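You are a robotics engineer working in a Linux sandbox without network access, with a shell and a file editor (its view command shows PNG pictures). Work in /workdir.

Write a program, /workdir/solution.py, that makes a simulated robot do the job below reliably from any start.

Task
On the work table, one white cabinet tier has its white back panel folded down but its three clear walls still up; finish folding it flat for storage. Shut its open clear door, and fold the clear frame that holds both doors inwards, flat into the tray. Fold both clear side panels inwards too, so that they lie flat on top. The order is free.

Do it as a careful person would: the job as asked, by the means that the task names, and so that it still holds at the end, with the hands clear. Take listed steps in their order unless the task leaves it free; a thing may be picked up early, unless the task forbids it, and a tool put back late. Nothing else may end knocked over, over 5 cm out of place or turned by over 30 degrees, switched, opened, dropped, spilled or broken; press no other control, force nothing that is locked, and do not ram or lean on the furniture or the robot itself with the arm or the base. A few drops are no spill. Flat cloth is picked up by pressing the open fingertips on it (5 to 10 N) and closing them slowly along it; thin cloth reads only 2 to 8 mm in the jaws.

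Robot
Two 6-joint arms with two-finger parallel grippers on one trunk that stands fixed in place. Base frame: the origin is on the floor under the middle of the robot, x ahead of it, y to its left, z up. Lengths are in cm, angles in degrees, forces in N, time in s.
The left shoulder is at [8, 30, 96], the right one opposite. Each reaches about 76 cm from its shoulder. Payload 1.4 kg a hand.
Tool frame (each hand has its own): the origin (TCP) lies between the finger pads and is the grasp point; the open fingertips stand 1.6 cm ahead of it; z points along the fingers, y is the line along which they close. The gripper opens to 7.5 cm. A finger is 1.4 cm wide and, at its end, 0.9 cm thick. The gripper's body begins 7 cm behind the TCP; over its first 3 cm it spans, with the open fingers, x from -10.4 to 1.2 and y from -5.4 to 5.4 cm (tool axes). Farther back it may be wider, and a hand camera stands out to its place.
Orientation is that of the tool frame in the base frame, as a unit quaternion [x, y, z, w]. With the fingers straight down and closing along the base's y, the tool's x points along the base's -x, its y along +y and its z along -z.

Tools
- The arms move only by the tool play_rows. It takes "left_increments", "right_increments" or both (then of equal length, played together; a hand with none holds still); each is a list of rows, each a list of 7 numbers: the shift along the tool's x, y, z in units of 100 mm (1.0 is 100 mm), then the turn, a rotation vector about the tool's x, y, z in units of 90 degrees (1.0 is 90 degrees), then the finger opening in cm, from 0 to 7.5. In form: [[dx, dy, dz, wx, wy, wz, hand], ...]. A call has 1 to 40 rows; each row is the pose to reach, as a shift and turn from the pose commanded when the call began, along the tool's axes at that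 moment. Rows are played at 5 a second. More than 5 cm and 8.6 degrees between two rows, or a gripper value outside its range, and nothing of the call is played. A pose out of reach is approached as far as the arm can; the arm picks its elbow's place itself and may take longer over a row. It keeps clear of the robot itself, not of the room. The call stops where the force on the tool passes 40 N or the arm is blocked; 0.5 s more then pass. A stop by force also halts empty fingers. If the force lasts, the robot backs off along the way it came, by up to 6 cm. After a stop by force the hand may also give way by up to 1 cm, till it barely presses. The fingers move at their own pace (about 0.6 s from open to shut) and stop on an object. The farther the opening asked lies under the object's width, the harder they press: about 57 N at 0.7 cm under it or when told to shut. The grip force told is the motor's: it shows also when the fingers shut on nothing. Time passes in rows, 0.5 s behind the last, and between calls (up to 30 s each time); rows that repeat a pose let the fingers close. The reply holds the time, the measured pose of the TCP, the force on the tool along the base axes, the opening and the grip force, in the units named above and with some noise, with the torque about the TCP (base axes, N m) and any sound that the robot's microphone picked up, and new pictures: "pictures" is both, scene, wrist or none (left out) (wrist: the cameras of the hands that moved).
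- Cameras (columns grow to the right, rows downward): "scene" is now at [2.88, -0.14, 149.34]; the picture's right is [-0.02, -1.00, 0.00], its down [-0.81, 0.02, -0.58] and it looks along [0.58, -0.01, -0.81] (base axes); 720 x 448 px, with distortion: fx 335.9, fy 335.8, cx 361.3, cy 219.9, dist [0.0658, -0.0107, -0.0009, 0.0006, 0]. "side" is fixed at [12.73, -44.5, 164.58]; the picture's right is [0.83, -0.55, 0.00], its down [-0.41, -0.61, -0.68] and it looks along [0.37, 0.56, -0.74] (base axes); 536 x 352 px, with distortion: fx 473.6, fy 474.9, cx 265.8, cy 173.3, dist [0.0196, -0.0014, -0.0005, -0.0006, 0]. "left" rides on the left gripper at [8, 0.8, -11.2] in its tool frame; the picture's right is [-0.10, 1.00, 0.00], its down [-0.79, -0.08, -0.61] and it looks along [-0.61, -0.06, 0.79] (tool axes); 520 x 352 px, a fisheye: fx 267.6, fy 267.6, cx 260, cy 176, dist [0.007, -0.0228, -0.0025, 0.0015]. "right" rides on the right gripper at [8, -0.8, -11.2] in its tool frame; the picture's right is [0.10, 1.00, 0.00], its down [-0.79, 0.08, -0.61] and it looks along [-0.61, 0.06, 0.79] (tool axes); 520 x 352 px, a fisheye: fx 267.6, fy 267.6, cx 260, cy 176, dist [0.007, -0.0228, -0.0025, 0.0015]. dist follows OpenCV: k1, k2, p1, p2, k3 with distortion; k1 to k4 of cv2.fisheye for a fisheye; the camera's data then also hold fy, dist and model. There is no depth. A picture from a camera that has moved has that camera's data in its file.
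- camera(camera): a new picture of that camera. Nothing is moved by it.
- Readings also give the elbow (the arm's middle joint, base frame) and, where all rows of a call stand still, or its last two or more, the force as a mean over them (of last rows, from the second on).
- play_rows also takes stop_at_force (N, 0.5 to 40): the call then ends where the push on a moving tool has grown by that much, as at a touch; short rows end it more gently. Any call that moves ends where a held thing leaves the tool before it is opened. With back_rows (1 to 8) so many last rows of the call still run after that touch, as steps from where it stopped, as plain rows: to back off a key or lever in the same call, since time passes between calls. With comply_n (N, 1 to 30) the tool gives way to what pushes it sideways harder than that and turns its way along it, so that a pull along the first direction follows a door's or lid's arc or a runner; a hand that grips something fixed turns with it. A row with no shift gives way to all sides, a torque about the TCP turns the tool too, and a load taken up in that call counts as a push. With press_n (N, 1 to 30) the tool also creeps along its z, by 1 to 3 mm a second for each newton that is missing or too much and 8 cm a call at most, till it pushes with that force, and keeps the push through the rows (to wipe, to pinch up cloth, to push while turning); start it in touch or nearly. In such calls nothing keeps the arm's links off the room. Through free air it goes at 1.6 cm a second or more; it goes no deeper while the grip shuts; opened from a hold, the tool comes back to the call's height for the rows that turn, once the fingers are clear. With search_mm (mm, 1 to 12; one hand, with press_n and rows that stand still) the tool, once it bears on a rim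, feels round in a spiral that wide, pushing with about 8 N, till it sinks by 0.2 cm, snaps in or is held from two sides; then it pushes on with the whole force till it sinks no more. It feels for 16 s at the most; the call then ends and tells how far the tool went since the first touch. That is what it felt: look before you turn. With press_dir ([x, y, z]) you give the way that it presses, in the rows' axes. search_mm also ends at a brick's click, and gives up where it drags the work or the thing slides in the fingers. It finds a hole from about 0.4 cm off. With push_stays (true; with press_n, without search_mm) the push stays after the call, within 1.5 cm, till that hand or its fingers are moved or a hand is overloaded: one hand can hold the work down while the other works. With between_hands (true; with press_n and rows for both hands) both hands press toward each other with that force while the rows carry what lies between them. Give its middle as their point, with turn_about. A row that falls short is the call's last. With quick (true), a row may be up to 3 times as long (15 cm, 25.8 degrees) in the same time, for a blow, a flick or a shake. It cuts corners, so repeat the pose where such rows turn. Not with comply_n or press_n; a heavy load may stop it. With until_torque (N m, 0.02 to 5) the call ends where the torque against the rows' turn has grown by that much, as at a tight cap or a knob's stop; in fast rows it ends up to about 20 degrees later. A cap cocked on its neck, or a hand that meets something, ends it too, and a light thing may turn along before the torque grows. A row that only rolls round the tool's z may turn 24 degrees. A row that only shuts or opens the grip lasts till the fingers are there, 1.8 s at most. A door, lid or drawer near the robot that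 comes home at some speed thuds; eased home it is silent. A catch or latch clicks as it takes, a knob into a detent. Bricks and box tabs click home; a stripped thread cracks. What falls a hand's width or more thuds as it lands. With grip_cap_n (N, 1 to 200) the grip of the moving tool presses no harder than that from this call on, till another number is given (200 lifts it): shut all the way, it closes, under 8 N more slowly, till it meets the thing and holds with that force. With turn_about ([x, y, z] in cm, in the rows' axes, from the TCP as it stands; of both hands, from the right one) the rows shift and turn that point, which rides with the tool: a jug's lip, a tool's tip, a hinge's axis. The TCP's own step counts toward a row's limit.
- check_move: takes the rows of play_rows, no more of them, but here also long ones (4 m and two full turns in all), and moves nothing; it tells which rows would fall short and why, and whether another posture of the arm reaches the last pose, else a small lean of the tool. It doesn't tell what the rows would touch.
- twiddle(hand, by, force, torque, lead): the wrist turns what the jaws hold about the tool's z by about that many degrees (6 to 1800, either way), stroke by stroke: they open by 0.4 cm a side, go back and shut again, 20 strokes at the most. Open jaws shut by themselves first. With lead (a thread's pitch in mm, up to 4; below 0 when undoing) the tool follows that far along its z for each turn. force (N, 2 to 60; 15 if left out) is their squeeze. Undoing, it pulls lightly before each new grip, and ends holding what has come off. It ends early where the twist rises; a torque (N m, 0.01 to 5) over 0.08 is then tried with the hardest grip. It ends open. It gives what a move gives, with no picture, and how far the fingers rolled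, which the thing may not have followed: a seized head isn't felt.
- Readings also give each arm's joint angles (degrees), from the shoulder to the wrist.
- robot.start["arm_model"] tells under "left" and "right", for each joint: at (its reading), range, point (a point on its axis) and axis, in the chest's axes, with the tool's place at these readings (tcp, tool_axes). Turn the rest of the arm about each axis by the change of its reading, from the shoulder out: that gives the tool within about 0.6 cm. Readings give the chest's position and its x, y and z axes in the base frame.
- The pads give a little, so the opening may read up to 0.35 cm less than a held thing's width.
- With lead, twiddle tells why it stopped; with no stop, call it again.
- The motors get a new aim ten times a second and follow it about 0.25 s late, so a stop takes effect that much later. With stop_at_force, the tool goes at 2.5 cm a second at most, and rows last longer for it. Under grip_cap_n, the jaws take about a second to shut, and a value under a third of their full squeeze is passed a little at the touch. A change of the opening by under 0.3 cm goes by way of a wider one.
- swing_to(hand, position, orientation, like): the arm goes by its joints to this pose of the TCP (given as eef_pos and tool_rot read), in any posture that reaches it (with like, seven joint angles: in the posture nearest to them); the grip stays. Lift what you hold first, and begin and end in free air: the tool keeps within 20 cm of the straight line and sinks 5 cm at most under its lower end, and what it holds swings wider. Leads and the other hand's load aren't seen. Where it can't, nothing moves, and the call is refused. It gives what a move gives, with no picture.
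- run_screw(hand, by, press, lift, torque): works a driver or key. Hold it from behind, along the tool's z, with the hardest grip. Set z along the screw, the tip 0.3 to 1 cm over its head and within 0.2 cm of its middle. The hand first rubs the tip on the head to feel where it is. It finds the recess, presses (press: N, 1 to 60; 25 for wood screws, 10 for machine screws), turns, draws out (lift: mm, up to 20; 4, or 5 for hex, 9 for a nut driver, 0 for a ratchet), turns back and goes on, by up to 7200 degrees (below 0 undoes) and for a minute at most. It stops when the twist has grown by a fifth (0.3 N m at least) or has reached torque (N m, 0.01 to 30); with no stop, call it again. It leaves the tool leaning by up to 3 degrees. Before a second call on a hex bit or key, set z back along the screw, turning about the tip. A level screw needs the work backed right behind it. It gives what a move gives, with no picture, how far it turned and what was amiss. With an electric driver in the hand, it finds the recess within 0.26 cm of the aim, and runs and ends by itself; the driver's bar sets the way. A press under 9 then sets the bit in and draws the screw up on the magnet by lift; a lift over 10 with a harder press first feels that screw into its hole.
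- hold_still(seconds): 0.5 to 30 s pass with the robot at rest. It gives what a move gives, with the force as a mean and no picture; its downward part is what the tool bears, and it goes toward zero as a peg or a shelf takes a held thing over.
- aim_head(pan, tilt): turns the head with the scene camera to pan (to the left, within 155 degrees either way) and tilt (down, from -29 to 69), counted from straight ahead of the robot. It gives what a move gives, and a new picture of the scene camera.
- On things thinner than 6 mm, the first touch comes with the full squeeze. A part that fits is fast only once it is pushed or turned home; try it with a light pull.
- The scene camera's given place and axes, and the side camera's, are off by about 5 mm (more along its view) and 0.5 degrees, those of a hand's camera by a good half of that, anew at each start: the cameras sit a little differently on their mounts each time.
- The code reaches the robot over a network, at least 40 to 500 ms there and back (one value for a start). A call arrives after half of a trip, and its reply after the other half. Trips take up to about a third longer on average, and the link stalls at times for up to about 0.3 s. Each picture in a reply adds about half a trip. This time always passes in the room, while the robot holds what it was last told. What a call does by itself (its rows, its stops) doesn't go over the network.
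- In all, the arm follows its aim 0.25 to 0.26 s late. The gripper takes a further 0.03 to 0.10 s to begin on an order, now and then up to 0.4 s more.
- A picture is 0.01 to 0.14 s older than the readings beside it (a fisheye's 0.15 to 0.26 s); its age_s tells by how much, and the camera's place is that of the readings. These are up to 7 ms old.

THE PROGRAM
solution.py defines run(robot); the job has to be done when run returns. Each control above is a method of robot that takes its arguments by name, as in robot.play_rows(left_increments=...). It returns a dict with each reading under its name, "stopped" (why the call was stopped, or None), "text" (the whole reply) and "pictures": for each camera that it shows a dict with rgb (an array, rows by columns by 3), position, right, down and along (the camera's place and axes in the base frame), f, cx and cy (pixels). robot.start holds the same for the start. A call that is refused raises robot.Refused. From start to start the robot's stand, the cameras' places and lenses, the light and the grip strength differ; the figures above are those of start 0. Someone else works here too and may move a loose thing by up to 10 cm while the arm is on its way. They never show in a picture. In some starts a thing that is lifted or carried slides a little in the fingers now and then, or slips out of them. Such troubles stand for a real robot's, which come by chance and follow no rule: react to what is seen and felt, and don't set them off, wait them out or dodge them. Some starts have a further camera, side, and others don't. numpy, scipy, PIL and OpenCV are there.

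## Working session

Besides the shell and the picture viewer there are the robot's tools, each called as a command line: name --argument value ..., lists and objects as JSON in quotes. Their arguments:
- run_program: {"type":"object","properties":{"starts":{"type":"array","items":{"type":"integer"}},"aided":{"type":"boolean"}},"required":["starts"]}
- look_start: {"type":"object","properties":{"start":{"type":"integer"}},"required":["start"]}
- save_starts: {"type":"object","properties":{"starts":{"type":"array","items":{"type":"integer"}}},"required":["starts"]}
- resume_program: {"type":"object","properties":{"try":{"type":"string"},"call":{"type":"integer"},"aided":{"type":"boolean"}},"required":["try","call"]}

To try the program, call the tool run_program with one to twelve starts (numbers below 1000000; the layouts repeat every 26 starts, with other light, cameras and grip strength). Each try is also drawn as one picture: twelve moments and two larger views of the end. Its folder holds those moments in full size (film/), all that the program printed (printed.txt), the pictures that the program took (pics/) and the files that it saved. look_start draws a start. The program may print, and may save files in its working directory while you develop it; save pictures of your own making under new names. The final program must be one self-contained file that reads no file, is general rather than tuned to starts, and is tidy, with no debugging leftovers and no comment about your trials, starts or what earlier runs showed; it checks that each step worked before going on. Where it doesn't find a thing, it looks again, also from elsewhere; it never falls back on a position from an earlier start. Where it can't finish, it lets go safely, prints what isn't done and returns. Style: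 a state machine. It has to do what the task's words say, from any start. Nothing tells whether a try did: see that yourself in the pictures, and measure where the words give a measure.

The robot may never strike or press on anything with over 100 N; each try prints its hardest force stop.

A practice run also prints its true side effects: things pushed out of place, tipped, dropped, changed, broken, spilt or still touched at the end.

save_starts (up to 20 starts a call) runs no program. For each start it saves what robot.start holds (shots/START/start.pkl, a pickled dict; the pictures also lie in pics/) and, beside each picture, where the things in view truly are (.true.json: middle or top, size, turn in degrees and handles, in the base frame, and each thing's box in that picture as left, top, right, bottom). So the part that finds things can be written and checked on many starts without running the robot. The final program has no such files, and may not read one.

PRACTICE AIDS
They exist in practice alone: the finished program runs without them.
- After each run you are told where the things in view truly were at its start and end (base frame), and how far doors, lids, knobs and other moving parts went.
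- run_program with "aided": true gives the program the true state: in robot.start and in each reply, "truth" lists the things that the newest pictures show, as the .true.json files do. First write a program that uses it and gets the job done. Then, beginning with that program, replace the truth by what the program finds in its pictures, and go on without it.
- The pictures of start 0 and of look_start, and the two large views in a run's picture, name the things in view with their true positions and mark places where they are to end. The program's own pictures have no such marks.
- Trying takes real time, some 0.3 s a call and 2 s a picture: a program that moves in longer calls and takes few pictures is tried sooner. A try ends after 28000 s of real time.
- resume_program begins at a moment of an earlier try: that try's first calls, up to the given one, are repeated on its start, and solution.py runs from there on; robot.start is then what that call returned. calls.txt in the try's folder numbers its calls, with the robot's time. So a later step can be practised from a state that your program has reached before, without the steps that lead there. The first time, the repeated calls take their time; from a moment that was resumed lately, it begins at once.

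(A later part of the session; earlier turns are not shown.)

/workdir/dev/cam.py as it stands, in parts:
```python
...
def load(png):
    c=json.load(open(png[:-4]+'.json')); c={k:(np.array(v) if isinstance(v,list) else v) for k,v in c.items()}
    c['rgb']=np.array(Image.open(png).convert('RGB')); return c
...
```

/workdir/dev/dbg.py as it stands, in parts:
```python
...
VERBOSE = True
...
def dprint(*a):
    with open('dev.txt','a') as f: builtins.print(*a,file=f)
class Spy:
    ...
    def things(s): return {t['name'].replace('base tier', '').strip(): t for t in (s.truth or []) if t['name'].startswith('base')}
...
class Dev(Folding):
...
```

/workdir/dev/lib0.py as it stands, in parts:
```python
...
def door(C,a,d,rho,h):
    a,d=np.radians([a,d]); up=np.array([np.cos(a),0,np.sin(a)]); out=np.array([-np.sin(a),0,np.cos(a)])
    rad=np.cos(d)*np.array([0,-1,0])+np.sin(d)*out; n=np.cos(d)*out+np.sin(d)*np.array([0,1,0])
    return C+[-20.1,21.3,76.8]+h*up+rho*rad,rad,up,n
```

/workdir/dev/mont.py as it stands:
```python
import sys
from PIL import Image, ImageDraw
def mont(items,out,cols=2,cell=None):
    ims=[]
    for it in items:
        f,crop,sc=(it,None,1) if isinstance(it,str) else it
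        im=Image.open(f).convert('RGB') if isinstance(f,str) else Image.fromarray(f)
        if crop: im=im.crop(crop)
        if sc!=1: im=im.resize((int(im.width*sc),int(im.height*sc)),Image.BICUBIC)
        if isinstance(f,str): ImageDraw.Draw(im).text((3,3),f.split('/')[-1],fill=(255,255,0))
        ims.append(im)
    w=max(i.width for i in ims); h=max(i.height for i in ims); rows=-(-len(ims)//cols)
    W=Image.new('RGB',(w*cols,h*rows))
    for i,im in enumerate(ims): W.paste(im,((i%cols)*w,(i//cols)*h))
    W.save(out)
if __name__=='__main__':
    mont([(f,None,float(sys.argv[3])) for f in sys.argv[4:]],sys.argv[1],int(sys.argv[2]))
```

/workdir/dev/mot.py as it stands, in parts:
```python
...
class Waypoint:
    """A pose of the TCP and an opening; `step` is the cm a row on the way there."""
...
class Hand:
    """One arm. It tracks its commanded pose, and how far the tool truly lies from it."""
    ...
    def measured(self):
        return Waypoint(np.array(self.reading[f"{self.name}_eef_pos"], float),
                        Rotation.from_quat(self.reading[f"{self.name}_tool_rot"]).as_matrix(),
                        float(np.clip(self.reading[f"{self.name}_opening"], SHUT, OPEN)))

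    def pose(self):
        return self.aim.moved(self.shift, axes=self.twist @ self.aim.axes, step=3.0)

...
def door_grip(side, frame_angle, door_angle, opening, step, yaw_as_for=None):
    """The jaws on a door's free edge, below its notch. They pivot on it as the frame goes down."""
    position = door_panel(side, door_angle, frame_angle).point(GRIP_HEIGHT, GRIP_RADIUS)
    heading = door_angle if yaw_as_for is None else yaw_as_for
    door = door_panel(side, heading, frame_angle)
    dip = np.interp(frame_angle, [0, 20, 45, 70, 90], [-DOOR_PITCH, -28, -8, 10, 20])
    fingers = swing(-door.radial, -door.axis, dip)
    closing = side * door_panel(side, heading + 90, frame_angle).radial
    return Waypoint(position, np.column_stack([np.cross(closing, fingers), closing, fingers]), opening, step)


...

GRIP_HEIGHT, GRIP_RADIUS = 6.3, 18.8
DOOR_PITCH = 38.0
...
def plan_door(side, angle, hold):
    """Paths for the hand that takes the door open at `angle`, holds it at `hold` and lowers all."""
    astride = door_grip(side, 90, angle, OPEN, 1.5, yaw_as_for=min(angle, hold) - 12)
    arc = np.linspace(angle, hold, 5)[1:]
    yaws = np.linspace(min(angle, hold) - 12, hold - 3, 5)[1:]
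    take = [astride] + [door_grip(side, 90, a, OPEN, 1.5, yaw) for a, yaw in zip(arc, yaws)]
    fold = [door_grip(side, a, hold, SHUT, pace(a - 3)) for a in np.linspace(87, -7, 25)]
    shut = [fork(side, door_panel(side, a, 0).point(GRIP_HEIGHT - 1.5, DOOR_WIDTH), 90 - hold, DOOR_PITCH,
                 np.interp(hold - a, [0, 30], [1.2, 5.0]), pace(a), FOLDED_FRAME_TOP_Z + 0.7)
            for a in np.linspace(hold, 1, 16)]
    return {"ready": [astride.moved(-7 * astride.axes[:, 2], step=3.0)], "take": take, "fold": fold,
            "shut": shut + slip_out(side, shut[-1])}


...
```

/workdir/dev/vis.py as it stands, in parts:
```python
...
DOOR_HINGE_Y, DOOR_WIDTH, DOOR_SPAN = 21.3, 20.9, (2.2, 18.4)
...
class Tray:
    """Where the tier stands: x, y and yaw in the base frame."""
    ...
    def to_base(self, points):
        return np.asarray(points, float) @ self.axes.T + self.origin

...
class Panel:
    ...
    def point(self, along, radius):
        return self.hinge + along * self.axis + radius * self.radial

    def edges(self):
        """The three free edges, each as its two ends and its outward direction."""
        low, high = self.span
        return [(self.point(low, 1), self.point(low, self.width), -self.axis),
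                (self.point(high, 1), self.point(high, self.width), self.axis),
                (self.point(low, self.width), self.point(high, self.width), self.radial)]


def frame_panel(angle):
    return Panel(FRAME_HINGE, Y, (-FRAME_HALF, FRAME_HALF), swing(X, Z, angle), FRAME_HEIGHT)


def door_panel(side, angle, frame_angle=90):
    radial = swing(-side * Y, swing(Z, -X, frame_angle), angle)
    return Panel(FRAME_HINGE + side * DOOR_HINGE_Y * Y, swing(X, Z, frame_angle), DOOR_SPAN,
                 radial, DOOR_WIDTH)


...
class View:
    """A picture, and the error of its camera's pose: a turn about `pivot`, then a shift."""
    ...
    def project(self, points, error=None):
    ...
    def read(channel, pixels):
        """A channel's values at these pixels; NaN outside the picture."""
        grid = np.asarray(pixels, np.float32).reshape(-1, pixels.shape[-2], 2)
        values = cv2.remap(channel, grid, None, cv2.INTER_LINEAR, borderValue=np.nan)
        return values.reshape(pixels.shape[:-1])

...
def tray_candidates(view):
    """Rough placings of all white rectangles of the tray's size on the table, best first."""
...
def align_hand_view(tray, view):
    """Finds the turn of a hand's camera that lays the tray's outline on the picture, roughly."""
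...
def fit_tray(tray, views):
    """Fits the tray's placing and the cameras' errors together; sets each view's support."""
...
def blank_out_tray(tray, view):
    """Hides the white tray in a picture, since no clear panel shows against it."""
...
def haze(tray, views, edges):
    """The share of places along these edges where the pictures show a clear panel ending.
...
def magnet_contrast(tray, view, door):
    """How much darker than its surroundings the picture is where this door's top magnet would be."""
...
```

```bash
cd /workdir; cat > dev/pr.py <<'E'
import sys,re
for r in sys.argv[1:]:
    print('==',r); out=[]
    for l in open(f'runs/{r}/dev.txt'):
        l=l.rstrip()
        if l.startswith('     '):
            m=dict(re.findall(r'(\w\w)=(\S+)',l)); out[-1]+='  >> '+' '.join(f'{k}={v}' for k,v in m.items() if abs(float(v))<89)+l[l.find(' piv'):]
        else: out.append(l)
    for l in out:
        if '>>' in l or l.startswith('survey') or 'heard' in l: print(re.sub(r'(LD|RD)=-?0.0 ','',l).replace(', ',' '))
E
python3 dev/pr.py 008_start2 008_start7 008_start33
```

```text
== 008_start2
survey [65.27  0.52  0.48] sup [0.94 0.74 0.75] {1: 50.0} {1: 90.5 -1: 89.5} False | LD=50.0 FR=90.0 LS=90.0 RS=90.0 piv [45.4 0.0]
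  #15 r 7 t 41.6 [52.47 7.57 89.81] lag [-0.   0.5  1.7] F [-8.7 -4.5 3.0] op 0.49  >> LD=41.8 FR=-0.0 piv [45.7 0.4]
  #18 r 25 t 56.4 [46.94 -2.26 84.29] lag [ 0.1  0.1 -0.2] F [4.3 0.9 -1.4] op 5.0 ['heard: click']
survey [65.58  0.75 -0.05] sup [1.   0.75 0.73] {} {1: 90.0 -1: 90.0} True | FR=-0.0 LS=90.0 RS=90.0 piv [45.7 0.4]
  #33 l 10 t 92.7 [50.42 7.96 81.44] lag [ 0.8 -0.2  0.3] F [3.7 -2.5 0.7] op 6.94  >> FR=-0.0 LS=5.9 piv [45.7 0.6]
  #35 l 5 t 94.8 [49.92 7.58 81.47] lag [0.3 0.1 0.3] F [-2.9 5.1 0.3] op 6.94  >> FR=-0.0 LS=4.6 piv [45.7 0.6]
  #37 l 5 t 96.9 [49.8 7.0 81.47] lag [0.1 0.2 0.3] F [-3.4 3.6 0.0] op 6.98  >> FR=-0.0 LS=2.6 piv [45.7 0.6]
  #39 l 5 t 98.9 [49.78 6.44 81.5] lag [0.1 0.3 0.3] F [-3.2 5.7 1.1] op 6.94  >> FR=-0.0 LS=0.4 piv [45.7 0.6]
  #41 l 5 t 101.0 [49.74 5.5 81.62] lag [0.1 0.1 0.5] F [-4.7 6.3 1.3] op 6.94  >> FR=-0.0 LS=-0.0 piv [45.7 0.6]
  #43 l 3 t 102.7 [48.59 5.68 84.29] lag [-0.1  0.2 -0.9] F [2.0 -0.6 -3.0] op 6.94  >> FR=-0.0 LS=-0.0 piv [45.7 0.6]
survey [65.55  0.84 -0.15] sup [0.99 0.74 0.73] {} {-1: 90.5} True | FR=-0.0 LS=-0.0 RS=90.0 piv [45.7 0.6]
  #59 r 10 t 139.6 [50.39 -5.84 80.99] lag [0.9 0.2 0.6] F [2.8 0.8 0.3] op 6.97  >> FR=-0.0 LS=-0.0 RS=0.5 piv [45.7 0.5]
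  #61 r 5 t 141.7 [49.74 -5.51 81.06] lag [ 0.2 -0.2  0.6] F [-4.0 -3.7 0.6] op 6.97  >> FR=-0.0 LS=-0.0 RS=-0.0 piv [45.7 0.5]
  #63 r 5 t 143.8 [49.72 -5.1 81.06] lag [ 0.2 -0.4  0.6] F [-4.1 -6.3 1.9] op 6.97  >> FR=-0.0 LS=-0.0 RS=-0.0 piv [45.7 0.5]
  #65 r 5 t 145.8 [49.75 -4.46 81.08] lag [ 0.2 -0.5  0.6] F [-4.5 -5.9 1.4] op 6.97  >> FR=-0.0 LS=-0.0 RS=-0.0 piv [45.7 0.5]
  #67 r 5 t 147.9 [49.74 -3.74 81.08] lag [ 0.2 -0.4  0.6] F [-4.0 -5.8 -0.3] op 6.97  >> FR=-0.0 LS=-0.0 RS=-0.0 piv [45.7 0.5]
  #69 r 3 t 149.6 [48.49 -3.7 83.55] lag [-0.  -0.4 -0.9] F [6.1 5.7 -2.4] op 6.97  >> FR=-0.0 LS=-0.0 RS=-0.0 piv [45.7 0.5]
survey [65.49  0.86 -0.18] sup [1.   0.74 0.74] {} {} True | FR=-0.0 LS=-0.0 RS=-0.0 piv [45.7 0.5]
== 008_start7
survey [65.29 -5.41  0.1 ] sup [0.97 0.74 0.75] {1: 50.0} {1: 89.0 -1: 88.2} False | LD=50.0 FR=90.0 LS=90.0 RS=90.0 piv [45.4 -5.0]
  #15 r 13 t 41.7 [53.41 2.13 91.17] lag [0.6 0.  0.9] F [-4.3 -1.4 -0.2] op 0.54  >> LD=47.6 FR=1.4 piv [45.4 -5.0]
  #17 r 40 t 50.6 [48.12 -5.52 80.18] lag [-0.2  0.  -0.7] F [3.3 1.9 -3.7] op 4.96 ['heard: thud click']
survey [65.31 -5.35  0.12] sup [0.99 0.74 0.75] {} {1: 89.5 -1: 89.0} False | FR=-0.0 LS=90.0 RS=90.0 piv [45.4 -5.0]
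  #34 l 13 t 92.2 [49.6 2.49 81.06] lag [ 1.4 -0.1  0.6] F [6.1 -4.8 -0.6] op 6.95  >> FR=-0.0 LS=4.1 piv [45.4 -5.0]
  #36 l 5 t 94.1 [48.7 1.85 81.13] lag [ 0.5 -0.   0.6] F [-2.1 5.8 -0.5] op 6.96  >> FR=-0.0 LS=1.3 piv [45.4 -5.0]
  #38 l 5 t 96.0 [48.64 1.65 81.14] lag [0.4 0.4 0.6] F [-2.8 7.0 1.0] op 6.98  >> FR=-0.0 LS=0.6 piv [45.4 -5.0]
  #40 l 5 t 97.9 [48.46 0.95 81.23] lag [0.3 0.4 0.7] F [-4.8 7.1 1.6] op 6.98  >> FR=-0.0 LS=-0.0 piv [45.4 -5.0]
  #42 l 5 t 99.8 [48.42 0.41 81.26] lag [0.2 0.6 0.8] F [-2.8 6.2 1.3] op 6.98  >> FR=-0.0 LS=-0.0 piv [45.4 -5.0]
  #44 l 3 t 101.3 [47.14 0.2 83.87] lag [-0.1  0.3 -0.6] F [1.9 -1.4 -2.7] op 6.97  >> FR=-0.0 LS=-0.0 piv [45.4 -5.0]
survey [65.29 -5.42  0.14] sup [0.99 0.73 0.74] {} {-1: 89.0} False | FR=-0.0 LS=-0.0 RS=90.0 piv [45.4 -5.0]
  #60 r 10 t 138.3 [49.76 -12.91 81.0] lag [ 0.3  0.5 -0.4] F [7.4 5.7 -3.4] op 7.03  >> FR=-0.0 LS=-0.0 RS=3.8 piv [45.3 -5.3]
  #62 r 5 t 140.2 [49.47 -12.58 81.42] lag [ 0.   0.1 -0. ] F [-3.6 -3.0 0.7] op 7.02 ['heard: thud']  >> FR=-0.0 LS=-0.0 RS=-0.0 piv [45.3 -5.3]
  #64 r 5 t 142.2 [49.57 -12.0 81.77] lag [0.1 0.  0.3] F [-3.5 -3.9 1.0] op 7.02  >> FR=-0.0 LS=-0.0 RS=-0.0 piv [45.3 -5.3]
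  #66 r 5 t 144.1 [49.5 -11.37 81.73] lag [ 0.1 -0.   0.3] F [-5.6 -5.3 0.3] op 7.02  >> FR=-0.0 LS=-0.0 RS=-0.0 piv [45.3 -5.3]
  #68 r 5 t 146.0 [49.41 -10.6 81.74] lag [-0.   0.1  0.3] F [-3.9 -4.9 1.0] op 7.02  >> FR=-0.0 LS=-0.0 RS=-0.0 piv [45.3 -5.3]
  #70 r 3 t 147.5 [48.26 -10.89 84.46] lag [-0.2 -0.2 -1. ] F [-0.7 -2.0 -2.3] op 7.02  >> FR=-0.0 LS=-0.0 RS=-0.0 piv [45.3 -5.3]
survey [65.21 -5.64  0.38] sup [1.   0.75 0.75] {} {} True | FR=-0.0 LS=-0.0 RS=-0.0 piv [45.3 -5.3]
== 008_start33
survey [65.52 -4.87 -0.13] sup [0.94 0.76 0.77] {1: 50.5} {1: 89.0 -1: 89.0} False | LD=50.0 FR=90.0 LS=90.0 RS=90.0 piv [45.4 -5.0]
  #15 r 13 t 42.6 [53.91 4.32 90.24] lag [-0.   0.2  0.4] F [-4.7 -3.0 -0.9] op 0.59  >> LD=49.5 FR=6.5 piv [45.2 -5.0]
  #17 r 40 t 51.7 [49.29 -3.56 79.54] lag [-0.1 -0.1 -0.9] F [4.1 2.4 -2.7] op 5.03 ['heard: thud']
  #18 r 24 t 57.2 [48.35 -6.38 84.19] lag [ 0.2  0.  -0.2] F [4.2 1.5 -3.0] op 5.0 ['heard: click']
survey [65.42 -4.9  -0.29] sup [0.97 0.74 0.77] {} {1: 89.0 -1: 89.5} True | FR=-0.0 LS=90.0 RS=90.0 piv [45.2 -5.0]
  #34 l 13 t 94.7 [49.6 1.65 81.08] lag [ 1.4 -0.2  0.5] F [5.8 -3.0 0.6] op 7.04  >> FR=-0.0 LS=-0.0 piv [45.2 -5.0]
  #36 l 5 t 96.8 [48.51 1.43 81.22] lag [0.3 0.3 0.7] F [-4.3 6.5 2.1] op 7.04  >> FR=-0.0 LS=-0.0 piv [45.2 -5.0]
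  #38 l 5 t 98.9 [48.45 0.95 81.27] lag [0.2 0.5 0.7] F [-3.8 6.6 1.2] op 7.05  >> FR=-0.0 LS=-0.0 piv [45.2 -5.0]
  #40 l 5 t 101.1 [48.41 0.39 81.27] lag [0.2 0.6 0.7] F [-5.9 11.4 2.9] op 7.04  >> FR=-0.0 LS=-0.0 piv [45.2 -5.0]
  #42 l 5 t 103.1 [48.43 -0.29 81.31] lag [0.2 0.6 0.8] F [-3.6 7.4 1.2] op 7.04  >> FR=-0.0 LS=-0.0 piv [45.2 -5.0]
  #44 l 3 t 104.8 [47.13 -0.33 83.71] lag [-0.1  0.6 -0.8] F [0.1 0.5 -2.7] op 7.05  >> FR=-0.0 LS=-0.0 piv [45.2 -5.0]
survey [65.4  -4.84 -0.27] sup [0.96 0.73 0.77] {} {-1: 89.5} True | FR=-0.0 LS=-0.0 RS=90.0 piv [45.2 -5.0]
  #59 r 40 t 139.7 [51.86 -11.87 81.08] lag [0.4 0.1 0.4] F [1.3 0.1 1.6] op 7.02 ['heard: thud']
  #60 r 10 t 142.4 [50.12 -10.89 80.43] lag [ 0.2  0.  -0.3] F [0.3 -1.5 0.6] op 7.02  >> FR=-0.0 LS=-0.0 RS=-0.0 piv [45.2 -5.0]
  #62 r 5 t 144.5 [49.96 -10.31 80.84] lag [ 0.  -0.1  0.1] F [-2.9 -3.8 1.1] op 7.02  >> FR=-0.0 LS=-0.0 RS=-0.0 piv [45.2 -5.0]
  #64 r 5 t 146.6 [50.04 -9.57 80.99] lag [ 0.1 -0.   0.3] F [-3.2 -4.2 1.2] op 7.02  >> FR=-0.0 LS=-0.0 RS=-0.0 piv [45.2 -5.0]
  #66 r 5 t 148.7 [50.02 -8.9 80.98] lag [ 0.1 -0.   0.3] F [-2.9 -5.2 -1.2] op 7.02  >> FR=-0.0 LS=-0.0 RS=-0.0 piv [45.2 -5.0]
  #68 r 5 t 150.8 [50.11 -8.23 81.02] lag [ 0.1 -0.   0.3] F [-4.4 -5.1 1.2] op 7.02  >> FR=-0.0 LS=-0.0 RS=-0.0 piv [45.2 -5.0]
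  #70 r 3 t 152.4 [48.76 -8.37 83.77] lag [-0.2 -0.2 -0.9] F [1.5 0.0 -2.2] op 7.02  >> FR=-0.0 LS=-0.0 RS=-0.0 piv [45.2 -5.0]
survey [65.36 -4.83 -0.3 ] sup [0.97 0.74 0.77] {} {} True | FR=-0.0 LS=-0.0 RS=-0.0 piv [45.2 -5.0]
```

```bash
cd /workdir/dev; python3 - <<'E'
s=open('mot.py').read()
s=s.replace("""    position = door_panel(side, door_angle, frame_angle).point(GRIP_HEIGHT, GRIP_RADIUS)
""","""    rim = door_panel(side, door_angle, frame_angle).point(GRIP_HEIGHT, DOOR_WIDTH - 0.5)
""").replace("return Waypoint(position, np.column_stack([np.cross(closing, fingers), closing, fingers]), opening, step)","axes = np.column_stack([np.cross(closing, fingers), closing, fingers])\n    return Waypoint(rim + GRIP_DEPTH * fingers, axes, opening, step)")
s=s.replace("GRIP_HEIGHT, GRIP_RADIUS = 6.3, 18.8","GRIP_HEIGHT, GRIP_DEPTH = 6.0, 1.7").replace("np.linspace(87, -7, 25)","np.linspace(87, -3, 25)")
open('mot.py','w').write(s)
E
cat > e6.py <<'E'
class Stop(Exception): pass
def run(robot):
    robot=Spy(robot); job=Dev(robot); robot.job=job; job.use_truth=True
    follow=Hand.follow
    def rel(h,w):
        robot.camera(camera='scene'); T=robot.things(); p=T['door frame']['pivot']; t=Tray(p[0]+20.1,p[1],0)
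        d=door_panel(1,T['left door']['now'],T['door frame']['now']); q=h.measured().position-t.origin-d.hinge
        n=np.cross(d.axis,d.radial); z=h.measured().axes[:,2]
        dprint('      FR',T['door frame']['now'],'LD',T['left door']['now'],'a,r,n',np.array([q@d.axis,q@d.radial,q@n]),'dip %.0f'%np.degrees(np.arcsin(-z@d.axis)),'lag',h.measured().position-h.aim.position,'op',h.measured().opening,h.reading['right_gripper_force'],h.reading['right_force'],p[:2])
    def fine(self,path,**o):
        if len(path)>20:
            rel(self,None)
            for i in range(0,len(path),4): follow(self,path[i:i+4],**o); rel(self,path[i])
            robot.camera(camera='right')
            raise Stop
        else: follow(self,path,**o)
    Hand.follow=fine
    global VERBOSE; VERBOSE=False
    try: job.run()
    except Stop: pass
E
cd ..; cat dev/vis.py dev/mot.py dev/job.py dev/dbg.py dev/e6.py > solution.py; python3 -c "import solution"
```

```text
(no output)
```

run_program --starts '[33,2]' --aided true

```text
start 33: the program ran to its end; ended at 52 s after 29 calls; force stops 0; side effects: base door l is still touched; picture: runs/009_start33/film.png
truly, at the start (base frame, cm): base tier left door middle [37.4, 9.6, 87.1], turned to 50.0 degrees (shut 0.0, open 150.0); base tier door frame middle [45.4, -5.0, 84.6], turned to 90.0 degrees (shut 0.0, open 90.0); base tier left side panel middle [65.5, 18.5, 87.2], turned to 90.0 degrees (shut 0.0, open 90.0); base tier right side panel middle [65.5, -28.5, 87.2], turned to 90.0 degrees (shut 0.0, open 90.0); base tier right door middle [45.4, -15.9, 87.1], turned to 0.0 degrees (shut 0.0, open 150.0); base tier left snap bead middle [65.5, 18.3, 96.7], slid to 0.0 (shut 0.0, open 0.4); base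 tier front snap bead middle [45.6, -5.0, 96.7], slid to 0.0 (shut 0.0, open 0.4); next tier right door middle [81.2, 41.1, 76.8], turned to -0.0 degrees (shut 0.0, open 150.0); base tier back snap bead middle [65.7, -5.0, 76.6], slid to 0.0 (shut 0.0, open 0.4)
truly, at the end (base frame, cm): base tier left door middle [54.5, 9.5, 85.8], turned to 49.8 degrees (shut 0.0, open 150.0); base tier door frame middle [53.0, -5.1, 77.6], turned to 6.0 degrees (shut 0.0, open 90.0); base tier left side panel middle [65.2, 18.4, 87.2], turned to 90.0 degrees (shut 0.0, open 90.0); base tier right side panel middle [65.4, -28.6, 87.2], turned to 90.0 degrees (shut 0.0, open 90.0); base tier left snap bead middle [65.2, 18.3, 96.7], slid to 0.0 (shut 0.0, open 0.4); base tier front snap bead middle [65.0, -5.1, 78.7], slid to 0.0 (shut 0.0, open 0.4); base tier back snap bead middle [65.5, -5.1, 76.6], slid to -0.0 (shut 0.0, open 0.4); base tier middle [65.3, -5.1, 76.9], turned -90.0 degrees; base tier right door middle [55.5, -16.0, 77.9], turned to -0.0 degrees (shut 0.0, open 150.0); base tier back panel middle [75.6, -5.0, 76.8], turned to -0.0 degrees (shut 0.0, open 90.0)
truly, parts that move: base tier left door turns from 0 (shut) to 150 (open) degrees: 50 at the start, 47.2 to 50 on the way, 49.8 at the end; base tier door frame turns from 0 (shut) to 90 (open) degrees: 90 at the start, 6 to 90 on the way, 6 at the end; base tier left side panel turns from 0 (shut) to 90 (open) degrees: 90 at the start, 90 to 90 on the way, 90 at the end; base tier right side panel turns from 0 (shut) to 90 (open) degrees: 90 at the start, 90 to 90 on the way, 90 at the end; base tier right door turns from 0 (shut) to 150 (open) degrees: 0 at the start, 0 to 0 on the way, -0 at the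 end; base tier left snap bead slides from 0 (shut) to 4 (open) mm: 0 at the start, 0 to 0 on the way, 0 at the end; base tier front snap bead slides from 0 (shut) to 4 (open) mm: 0 at the start, 0 to 0 on the way, 0 at the end; next tier right door turns from 0 (shut) to 150 (open) degrees: -0 at the start, -0 to -0 on the way, -0 at the end

start 2: the program ran to its end; ended at 48 s after 29 calls; force stops 0; side effects: base door l is still touched; picture: runs/009_start2/film.png
truly, at the start (base frame, cm): base tier left door middle [37.4, 14.6, 87.1], turned to 50.0 degrees (shut 0.0, open 150.0); base tier door frame middle [45.4, 0.0, 84.6], turned to 90.0 degrees (shut 0.0, open 90.0); base tier left side panel middle [65.5, 23.5, 87.2], turned to 90.0 degrees (shut 0.0, open 90.0); base tier right side panel middle [65.5, -23.5, 87.2], turned to 90.0 degrees (shut 0.0, open 90.0); base tier right door middle [45.4, -10.9, 87.1], turned to 0.0 degrees (shut 0.0, open 150.0); base tier front snap bead middle [45.6, 0.0, 96.7], slid to 0.0 (shut 0.0, open 0.4); base tier right snap bead middle [65.5, -23.3, 96.7], slid to 0.0 (shut 0.0, open 0.4); base tier left snap bead middle [65.5, 23.3, 96.7], slid to 0.0 (shut 0.0, open 0.4)
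truly, at the end (base frame, cm): base tier left door middle [56.2, 13.8, 83.6], turned to 41.0 degrees (shut 0.0, open 150.0); base tier door frame middle [53.6, 0.3, 76.8], turned to -0.0 degrees (shut 0.0, open 90.0); base tier left side panel middle [66.1, 23.7, 87.2], turned to 90.0 degrees (shut 0.0, open 90.0); base tier right side panel middle [65.6, -23.3, 87.2], turned to 90.0 degrees (shut 0.0, open 90.0); base tier back snap bead middle [66.1, 0.2, 76.6], slid to 0.0 (shut 0.0, open 0.4); base tier middle [65.8, 0.2, 76.9], turned -91.0 degrees; base tier right door middle [55.9, -10.6, 76.8], turned to -0.0 degrees (shut 0.0, open 150.0); base tier back panel middle [76.1, 0.1, 76.8], turned to -0.0 degrees (shut 0.0, open 90.0); base tier right snap bead middle [65.6, -23.1, 96.7], slid to 0.0 (shut 0.0, open 0.4)
truly, parts that move: base tier left door turns from 0 (shut) to 150 (open) degrees: 50 at the start, 40 to 50 on the way, 41 at the end; base tier door frame turns from 0 (shut) to 90 (open) degrees: 90 at the start, -0 to 90 on the way, -0 at the end; base tier left side panel turns from 0 (shut) to 90 (open) degrees: 90 at the start, 90 to 90 on the way, 90 at the end; base tier right side panel turns from 0 (shut) to 90 (open) degrees: 90 at the start, 90 to 90 on the way, 90 at the end; base tier right door turns from 0 (shut) to 150 (open) degrees: 0 at the start, 0 to 0 on the way, -0 at the end; base tier front snap bead slides from 0 (shut) to 4 (open) mm: 0 at the start, 0 to 0 on the way, -0 at the end; base tier right snap bead slides from 0 (shut) to 4 (open) mm: 0 at the start, 0 to 0 on the way, 0 at the end; base tier left snap bead slides from 0 (shut) to 4 (open) mm: 0 at the start, 0 to 0 on the way, 0 at the end
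```

```bash
cd /workdir; cat runs/009_start33/dev.txt runs/009_start2/dev.txt | cut -c1-170; python3 dev/mont.py v/a.png 2 1.6 $(ls runs/009_start33/pics/*_right.png | tail -1) $(ls runs/009_start2/pics/*_right.png | tail -1)
```

```text
survey [65.52 -4.93 -0.19] sup [0.94 0.75 0.76] {1: 50.0} {1: 89.0, -1: 89.5} False | LD=50.0 RD=0.0 FR=90.0 LS=90.0 RS=90.0 piv [45.4, -5.0]
      FR 89.9 LD 47.2 a,r,n [ 5.52 18.02  0.54] dip 21 lag [ 0.46 -0.52 -0.06] op 0.46 11.6 [0.5, -1.1, 1.5] [45.4, -4.9]
      FR 82.2 LD 47.4 a,r,n [ 5.82 17.92  0.92] dip 21 lag [-0.37 -0.77 -1.54] op 0.49 12.7 [-0.3, 1.2, -3.4] [45.3, -5.0]
      FR 68.7 LD 47.4 a,r,n [ 6.4  17.51  1.12] dip 13 lag [-0.54 -0.65 -1.65] op 0.51 9.8 [0.4, 0.4, -2.1] [45.3, -5.0]
      FR 53.0 LD 48.6 a,r,n [ 7.22 17.27  1.21] dip 1 lag [-0.61 -0.48 -1.11] op 0.52 10.6 [0.1, 0.4, 2.0] [45.2, -5.2]
      FR 39.6 LD 48.9 a,r,n [ 8.   17.07  1.25] dip -10 lag [-0.83 -0.25 -0.97] op 0.57 12.2 [-2.1, -0.9, -0.2] [45.2, -5.2]
      FR 25.3 LD 49.2 a,r,n [ 8.8  17.06  1.23] dip -20 lag [-0.77 -0.06 -0.66] op 0.57 11.8 [-2.7, -2.3, -0.6] [45.2, -5.2]
      FR 10.2 LD 49.6 a,r,n [ 9.28 17.38  1.07] dip -28 lag [-0.66  0.04 -0.23] op 0.57 14.1 [-3.8, -2.9, -1.8] [45.2, -5.2]
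      FR 6.0 LD 49.8 a,r,n [ 9.32 17.48  1.  ] dip -28 lag [-0.54  0.08 -0.13] op 0.57 10.0 [-3.4, -2.1, -0.8] [45.2, -5.2]
survey [65.28  0.56  0.48] sup [0.95 0.73 0.74] {1: 50.0} {1: 90.5, -1: 89.5} False | LD=50.0 RD=0.0 FR=90.0 LS=90.0 RS=90.0 piv [45.4, 0.0]
      FR 90.0 LD 40.5 a,r,n [ 5.64 19.15 -0.44] dip 20 lag [-0.    0.03  0.08] op 0.47 12.4 [0.2, 0.0, 0.3] [45.4, 0.0]
      FR 83.2 LD 40.0 a,r,n [ 5.74 19.14 -0.16] dip 20 lag [-0.85 -0.36 -1.39] op 0.46 13.5 [-0.7, 2.3, -6.5] [45.3, -0.1]
      FR 67.0 LD 40.2 a,r,n [ 5.82 19.04 -0.08] dip 9 lag [-0.88 -0.04 -0.99] op 0.44 11.8 [-2.4, -1.4, -1.2] [45.4, 0.2]
      FR 49.2 LD 41.2 a,r,n [ 5.88 19.11 -0.21] dip -5 lag [-0.81  0.19 -0.21] op 0.44 11.6 [-3.4, -1.0, 0.6] [45.5, 0.2]
      FR 33.6 LD 41.3 a,r,n [ 5.95 19.1  -0.19] dip -18 lag [-0.85  0.23  0.03] op 0.43 11.5 [-4.5, -3.4, 0.4] [45.5, 0.2]
      FR 17.8 LD 41.2 a,r,n [ 6.   19.13 -0.25] dip -29 lag [-0.78  0.3   0.29] op 0.43 11.2 [-4.2, -3.0, -1.5] [45.5, 0.2]
      FR 1.5 LD 41.0 a,r,n [ 6.05 19.2  -0.3 ] dip -38 lag [-0.45  0.31  0.5 ] op 0.44 12.2 [-6.2, -3.3, 0.7] [45.5, 0.2]
      FR -0.0 LD 41.0 a,r,n [ 6.18 19.2  -0.3 ] dip -37 lag [-0.59  0.51  0.81] op 0.44 11.6 [-7.7, -3.2, 1.1] [45.7, 0.4]
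```

View /workdir/v/a.png

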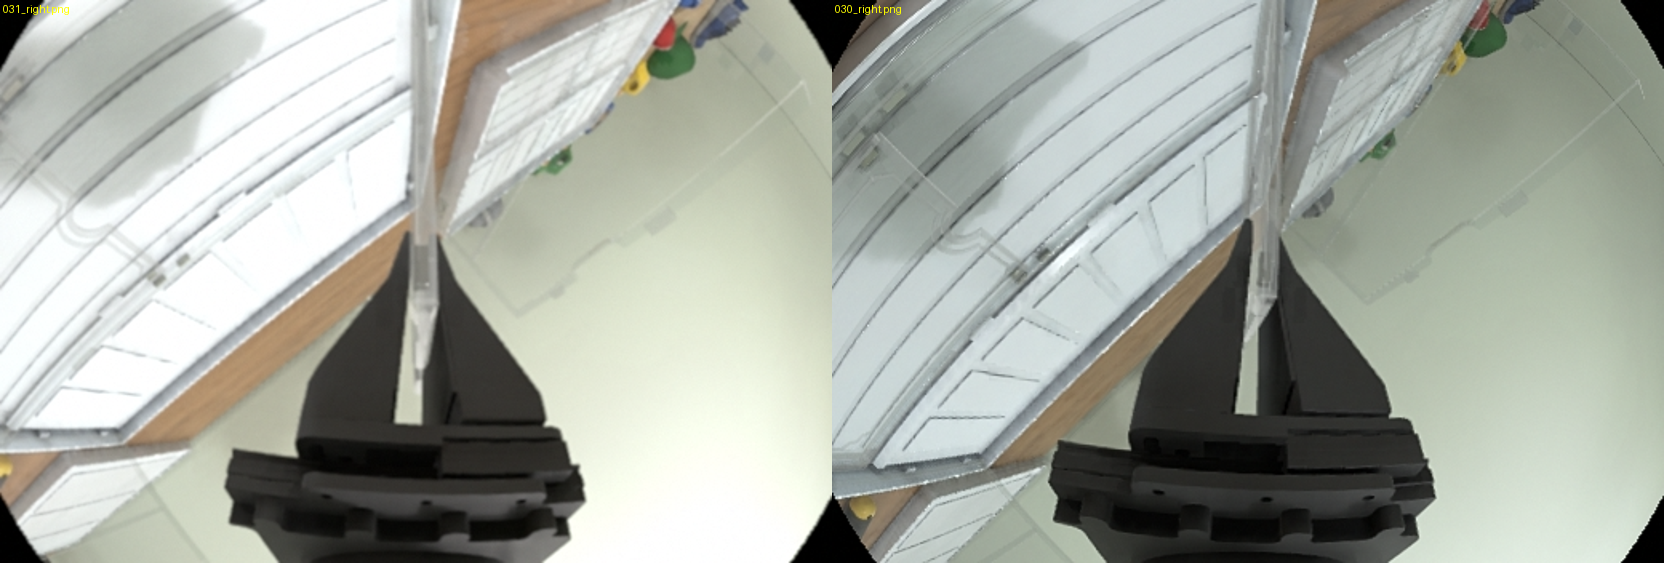

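```bash
cd /workdir/dev; sed -i 's/GRIP_HEIGHT, GRIP_DEPTH = 6.0, 1.7/GRIP_HEIGHT, GRIP_DEPTH = 6.0, 1.3/; s/np.linspace(87, -3, 25)/np.linspace(87, -4, 25)/' mot.py
cat > logs.py <<'E'
from vis import *
import pickle,glob,os
np.set_printoptions(precision=2,suppress=True,linewidth=190)
def surveys(pat='*'):
    for f in sorted(glob.glob(f'/workdir/runs/{pat}/log.pkl')):
        c=f[:-7]+'fit.pkl'
        L=pickle.load(open(f,'rb'))
        if not L or not isinstance(L[0][0],dict): continue
        fits=pickle.load(open(c,'rb')) if os.path.exists(c) else None; new=[]
        for i,(T,piv,pics) in enumerate(L):
            vs=[View(p,q) for p,q in pics]
            if fits is None:
                t=fit_tray(min(tray_candidates(vs[0]),key=lambda t:abs(t.pose[1])),vs[:1])
                for w in vs[1:]: align_hand_view(t,w)
                t=fit_tray(t,vs); new.append((t.pose,[v.error for v in vs]))
            else:
                t=Tray(*fits[i][0])
                for w in vs[1:]: align_hand_view(t,w)
                for v,e in zip(vs,fits[i][1]): v.error=e
            yield f.split('/')[-2]+'.%d'%i,T,t,vs
        if fits is None: pickle.dump(new,open(c,'wb'))
E
cat > t7.py <<'E'
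from logs import *
from mont import mont
ims=[]
for name,T,t,vs in surveys('00[78]*'):
    if name[-1] in '01':
        g=np.stack(np.meshgrid(np.linspace(3,-22,250),np.linspace(8,-8,160),[76.8],indexing='ij'),-1)[:,:,0]
        for v in vs[:1]:
            im=v.read(v.light,v.project(t.to_base(g))); im=np.nan_to_num(im)
            ims.append((np.clip((im/np.median(im)-0.6)/0.55*255,0,255).astype(np.uint8),None,1.2))
    print(name,T.get('door frame'),np.array([magnet_contrast(t,vs[0],door_panel(s,0,f)) for f in (0,90) for s in (1,-1)]))
mont(ims[1::2]+ims[0::2],'../v/a.png',5)
E
python3 t7.py
```

```text
007_start0.0 90.0 [0.11 0.11 0.08 0.36]
007_start0.1 -0.0 [ 0.26  0.26 -0.01  0.03]
007_start0.2 -0.0 [ 0.21  0.26 -0.    0.04]
007_start0.3 -0.0 [ 0.22  0.27 -0.    0.03]
007_start4.0 90.0 [0.04 0.07 0.13 0.3 ]
007_start4.1 -0.0 [0.21 0.19 0.11 0.04]
007_start4.2 -0.0 [0.2  0.18 0.11 0.04]
007_start4.3 -0.0 [0.2  0.19 0.11 0.04]
008_start2.0 90.0 [0.12 0.08 0.11 0.45]
008_start2.1 -0.0 [0.22 0.21 0.12 0.13]
008_start2.2 -0.0 [0.18 0.2  0.09 0.1 ]
008_start2.3 -0.0 [0.18 0.19 0.09 0.1 ]
008_start33.0 90.0 [0.05 0.04 0.17 0.37]
008_start33.1 -0.0 [0.23 0.22 0.09 0.06]
008_start33.2 -0.0 [0.24 0.22 0.09 0.06]
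008_start33.3 -0.0 [0.23 0.23 0.09 0.05]
008_start7.0 90.0 [0.01 0.01 0.09 0.35]
008_start7.1 -0.0 [0.08 0.08 0.08 0.07]
008_start7.2 -0.0 [0.1  0.09 0.09 0.07]
008_start7.3 -0.0 [0.17 0.18 0.07 0.07]
```

View /workdir/v/a.png

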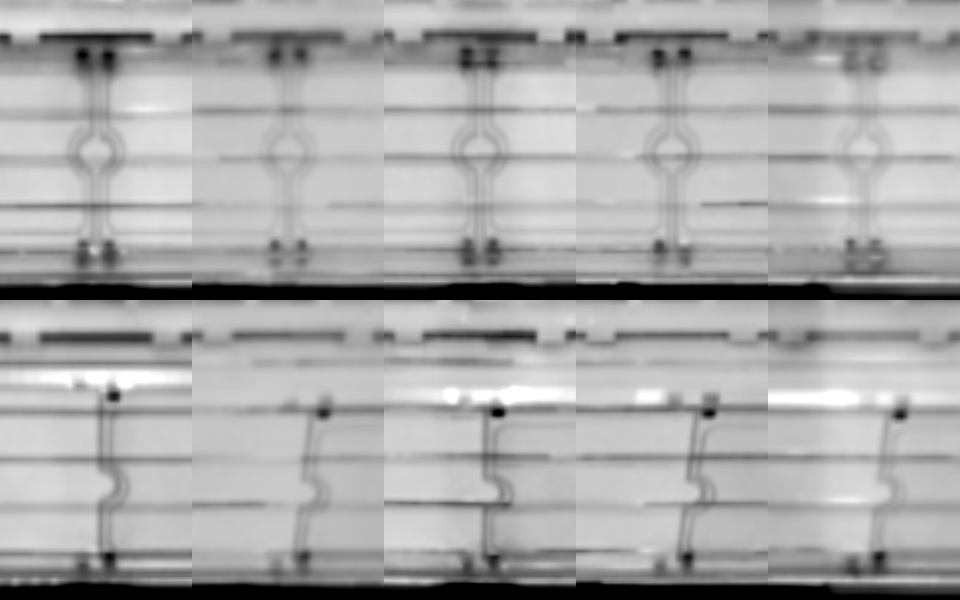

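```bash
cd /workdir/dev; cat > t8.py <<'E'
from logs import *
import cam
def outline_contrast(tray,view,door,R=2.05,off=1.0,gap=0.7):
    a=np.radians(np.arange(-65,66,6)); 
    arc=np.column_stack([np.sin(a),-np.cos(a)])
    line=np.concatenate([[10.25,21.3]+R*arc,np.linspace([13,21.3-off],[17,21.3-off],10)])
    inward=np.concatenate([arc,np.tile([0,-1],(10,1))])
    shifts=np.stack(np.meshgrid(*[np.arange(-.45,.46,.15)]*2),-1).reshape(-1,1,2)
    def light(q): return view.read(view.light,view.project(tray.to_base(door.point(q[...,:1],q[...,1:]))))
    on,by=light(line+shifts),light(line+shifts+gap*inward)
    return np.percentile(1-on/by,30,axis=1).max()
P=[];N=[]
S=list(surveys('00[78]*'))
for s in range(40):
    v=View(cam.load(f'../shots/{s}/pics/000_scene.png')); t=fit_tray(min(tray_candidates(v),key=lambda t:abs(t.pose[1])),[v]); S.append((s,{'door frame':90},t,[v]))
for kw in (dict(),dict(gap=.9),dict(R=1.9,off=.9,gap=.8),dict(R=1.5,off=.6,gap=1.3)):
    P=[];N=[]
    for name,T,t,vs in S:
        c=[outline_contrast(t,vs[0],door_panel(s,0,0),**kw) for s in (1,-1)]
        (P if T['door frame']<5 else N).append(c)
    P=np.array(P)*100;N=np.array(N)*100
    print(kw,'\n pos',np.sort(P.ravel()),'\n neg left',np.sort(N[:,0])[-8:],'right',np.sort(N[:,1])[-8:])
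E
python3 t8.py
```

```text
{} 
 pos [1.77 1.83 2.06 2.06 2.19 2.22 2.25 2.37 2.49 2.68 2.83 2.96 3.06 3.18 3.18 3.19 3.24 3.41 3.53 3.7  3.91 4.11 4.21 4.31 4.32 4.34 4.38 4.9  4.98 4.99] 
 neg left [0.47 0.48 0.48 0.56 0.67 0.67 0.78 1.83] right [1.52 1.58 1.65 1.91 1.99 2.07 2.12 2.12]
{'gap': 0.9} 
 pos [2.14 2.3  2.52 2.52 2.52 2.62 2.63 2.65 2.77 3.09 3.14 3.21 3.29 3.29 3.3  3.33 3.37 3.41 3.76 3.86 4.   4.27 4.3  4.39 4.48 4.54 4.67 5.4  5.65 5.92] 
 neg left [0.52 0.62 0.7  0.87 0.93 0.95 1.06 2.17] right [2.25 2.26 2.47 2.58 2.62 2.67 2.72 3.04]
{'R': 1.9, 'off': 0.9, 'gap': 0.8} 
 pos [1.97 2.02 2.28 2.39 2.44 2.46 2.49 2.5  2.54 2.89 3.   3.01 3.07 3.1  3.25 3.3  3.34 3.37 3.47 3.65 3.87 4.14 4.18 4.29 4.36 4.41 4.58 5.09 5.21 5.47] 
 neg left [0.55 0.58 0.64 0.64 0.67 0.71 0.84 2.05] right [1.81 1.93 1.98 2.11 2.32 2.37 2.41 2.51]
{'R': 1.5, 'off': 0.6, 'gap': 1.3} 
 pos [3.1  3.29 3.48 3.56 3.61 3.63 3.68 3.71 3.77 3.87 3.94 4.16 4.53 4.59 4.61 4.64 4.83 4.97 5.23 5.25 5.51 5.93 6.04 6.29 6.57 6.73 6.83 7.11 7.14 7.45] 
 neg left [1.02 1.1  1.14 1.14 1.21 1.31 2.13 3.64] right [3.35 3.36 3.38 3.5  3.51 3.92 4.07 5.69]
```

```bash
cd /workdir/dev; cat > t8.py <<'E'
from logs import *
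import cam
NOTCH_AT=10.25
def door_likeness(tray,view,door,w=0.3,L=(0.35,1.0),N=1.0,lo=4.0):
    step=0.15
    along,inward=np.meshgrid(np.arange(lo,17.3,step),np.arange(-0.3,5,step),indexing='ij')
    light=view.read(view.light,view.project(tray.to_base(door.point(along[...,None],DOOR_HINGE_Y-inward[...,None]))))
    light=np.nan_to_num(light); light-=np.median(light[:,inward[0]>2.4],axis=1,keepdims=True)
    depth=np.minimum(inward,np.hypot(along-NOTCH_AT,inward)-N)
    pattern=-sum(np.exp(-0.5*((depth-d)/w)**2) for d in L)
    light=np.clip(light,-0.1,0.03)
    return cv2.matchTemplate(np.float32(light),np.float32(pattern[3:-3,3:-3]),cv2.TM_CCOEFF_NORMED).max()
S=list(surveys('00[78]*'))
for s in range(40):
    v=View(cam.load(f'../shots/{s}/pics/000_scene.png')); t=fit_tray(min(tray_candidates(v),key=lambda t:abs(t.pose[1])),[v]); S.append((s,{'door frame':90},t,[v]))
for kw in (dict(),dict(w=.25),dict(w=.4),dict(lo=7),dict(lo=7,N=1.1,L=(.35,.95))):
    P=[];N=[];U=[];UF=[]
    for name,T,t,vs in S:
        c=[door_likeness(t,vs[0],door_panel(s,0,0),**kw) for s in (1,-1)]
        (P if T['door frame']<5 else N).append(c)
        (UF if T['door frame']<5 else U).append(door_likeness(t,vs[0],door_panel(-1,0,90),**kw))
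    P=np.array(P);N=np.array(N)
    print(kw,'\n pos',np.sort(P.ravel())[:12],'\n neg left',np.sort(N[:,0])[-5:],'right',np.sort(N[:,1])[-8:],'\n up pos',np.sort(U)[:6],'neg',np.sort(UF)[-6:])
E
python3 t8.py
```

```text
{} 
 pos [0.54 0.55 0.55 0.79 0.81 0.81 0.82 0.82 0.82 0.83 0.83 0.83] 
 neg left [0.55 0.56 0.57 0.64 0.65] right [0.64 0.64 0.65 0.65 0.66 0.68 0.71 0.71] 
 up pos [0.45 0.65 0.66 0.69 0.7  0.71] neg [0.59 0.6  0.72 0.75 0.76 0.77]
{'w': 0.25} 
 pos [0.53 0.55 0.55 0.78 0.79 0.8  0.81 0.81 0.81 0.82 0.82 0.82] 
 neg left [0.53 0.54 0.56 0.62 0.64] right [0.62 0.63 0.63 0.64 0.64 0.66 0.7  0.7 ] 
 up pos [0.45 0.66 0.67 0.7  0.71 0.71] neg [0.58 0.59 0.71 0.74 0.74 0.75]
{'w': 0.4} 
 pos [0.53 0.55 0.56 0.79 0.81 0.82 0.82 0.83 0.83 0.84 0.84 0.84] 
 neg left [0.57 0.59 0.6  0.67 0.68] right [0.67 0.67 0.68 0.68 0.68 0.7  0.73 0.73] 
 up pos [0.43 0.63 0.64 0.67 0.68 0.69] neg [0.61 0.62 0.74 0.77 0.77 0.79]
{'lo': 7} 
 pos [0.5  0.5  0.58 0.8  0.81 0.81 0.82 0.82 0.83 0.84 0.84 0.84] 
 neg left [0.55 0.6  0.61 0.63 0.72] right [0.66 0.66 0.67 0.67 0.71 0.72 0.72 0.73] 
 up pos [0.32 0.58 0.6  0.64 0.66 0.66] neg [0.56 0.57 0.71 0.74 0.74 0.77]
{'lo': 7, 'N': 1.1, 'L': (0.35, 0.95)} 
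 pos [0.53 0.53 0.6  0.81 0.82 0.82 0.83 0.84 0.84 0.84 0.86 0.86] 
 neg left [0.54 0.58 0.6  0.61 0.72] right [0.63 0.65 0.65 0.65 0.67 0.69 0.69 0.71] 
 up pos [0.36 0.61 0.62 0.67 0.68 0.69] neg [0.54 0.56 0.68 0.72 0.72 0.75]
```

```bash
cd /workdir/dev; cat > t8.py <<'E'
from logs import *
import cam
NOTCH_AT=10.25
def door_likeness(tray,view,door,off=0.75,side=1.2,N=1.0):
    # darkness of the rim band against the pane on its inner side, along three stretches
    shifts=np.stack(np.meshgrid(*[np.arange(-.45,.46,.15)]*2),-1).reshape(-1,1,2)
    def light(along,inward): return view.read(view.light,view.project(tray.to_base(door.point((along+shifts[...,0])[...,None],(DOOR_HINGE_Y-inward+shifts[...,1])[...,None]))))
    parts=[]
    for along in (np.linspace(-6.5,-2.5,12),np.linspace(-1,1,12),np.linspace(2.5,4.5,8),np.linspace(4.5,6.8,8)):
        rim=np.sqrt(np.maximum((N+off)**2-along**2,off**2))
        on=light(NOTCH_AT+along,rim); by=light(NOTCH_AT+along,rim+side)
        if along[0]==-1: by=np.minimum(by,light(NOTCH_AT+along,rim-1.3))
        parts.append(np.median(1-on/by,axis=1))
    return 100*np.min(parts,axis=0).max()
S=list(surveys('00[78]*'))
for name,T,t,vs in S:
    for v in vs: blank_out_tray(t,v)
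    print(name,T['door frame'],np.array([max(haze(t,w,frame_panel(a).edges()[2:]) for a in range(86,93)) for w in (vs,vs[:1],vs[1:2],vs[2:])]))
for s in range(40):
    v=View(cam.load(f'../shots/{s}/pics/000_scene.png')); t=fit_tray(min(tray_candidates(v),key=lambda t:abs(t.pose[1])),[v]); S.append((s,{'door frame':90},t,[v]))
for kw in (dict(),dict(side=1.0),dict(off=.9,side=1)):
    P=[];N=[];U=[];UF=[]
    for name,T,t,vs in S:
        c=[door_likeness(t,vs[0],door_panel(s,0,0),**kw) for s in (1,-1)]
        (P if T['door frame']<5 else N).append(c)
        (UF if T['door frame']<5 else U).append(door_likeness(t,vs[0],door_panel(-1,0,90),**kw))
    P=np.array(P);N=np.array(N)
    print(kw,'\n pos',np.sort(P.ravel())[:12],'\n neg left',np.sort(N[:,0])[-5:],'right',np.sort(N[:,1])[-8:],'\n up pos',np.sort(U)[:6],'neg',np.sort(UF)[-6:])
E
python3 t8.py
```

```text
007_start0.0 90.0 [0.78 0.68 0.67 0.33]
007_start0.1 -0.0 [0.16 0.03 0.33 0.11]
007_start0.2 -0.0 [0.19 0.06 0.44 0.11]
007_start0.3 -0.0 [0.16 0.06 0.33 0.  ]
007_start4.0 90.0 [0.83 0.62 0.56 0.83]
007_start4.1 -0.0 [0.44 0.06 0.2  0.62]
007_start4.2 -0.0 [0.34 0.06 0.23 0.55]
007_start4.3 -0.0 [0.39 0.   0.14 0.61]
008_start2.0 90.0 [0.66 0.66 0.11 0.  ]
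008_start2.1 -0.0 [0.36 0.06 0.11 0.59]
008_start2.2 -0.0 [0.3  0.03 0.   0.5 ]
008_start2.3 -0.0 [0.25 0.   0.   0.47]
008_start33.0 90.0 [0.69 0.54 0.53 0.71]
008_start33.1 -0.0 [0.36 0.03 0.18 0.55]
008_start33.2 -0.0 [0.38 0.03 0.19 0.6 ]
008_start33.3 -0.0 [0.42 0.   0.   0.65]
008_start7.0 90.0 [0.75 0.72 0.37 0.66]
008_start7.1 -0.0 [0.56 0.59 0.27 0.32]
008_start7.2 -0.0 [0.52 0.52 0.23 0.4 ]
008_start7.3 -0.0 [0.28 0.   0.12 0.5 ]
{} 
 pos [2.64 2.77 2.83 2.94 2.98 3.02 3.02 3.31 3.41 3.44 3.53 3.81] 
 neg left [0.54 0.62 0.69 1.3  1.55] right [-0.01  0.16  0.21  0.29  0.37  0.4   0.62  1.11] 
 up pos [2.85 2.96 3.07 3.14 3.38 3.41] neg [-0.64 -0.61 -0.54 -0.39 -0.33 -0.2 ]
{'side': 1.0} 
 pos [2.02 2.35 2.42 2.47 2.47 2.6  2.74 2.86 2.9  2.91 3.06 3.1 ] 
 neg left [0.34 0.57 0.59 0.96 1.55] right [-0.71 -0.49 -0.47 -0.23  0.07  0.37  0.89  1.63] 
 up pos [2.5  2.52 2.72 2.77 2.98 3.09] neg [-0.54 -0.51 -0.4  -0.33 -0.33 -0.2 ]
{'off': 0.9, 'side': 1} 
 pos [2.08 2.36 2.44 2.47 2.48 2.6  2.77 2.86 2.9  2.91 3.1  3.1 ] 
 neg left [0.35 0.53 0.73 1.11 1.58] right [-0.49 -0.47 -0.38  0.07  0.22  0.36  0.89  1.63] 
 up pos [2.5  2.52 2.72 2.77 2.86 2.98] neg [-0.51 -0.48 -0.39 -0.33 -0.27 -0.15]
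```

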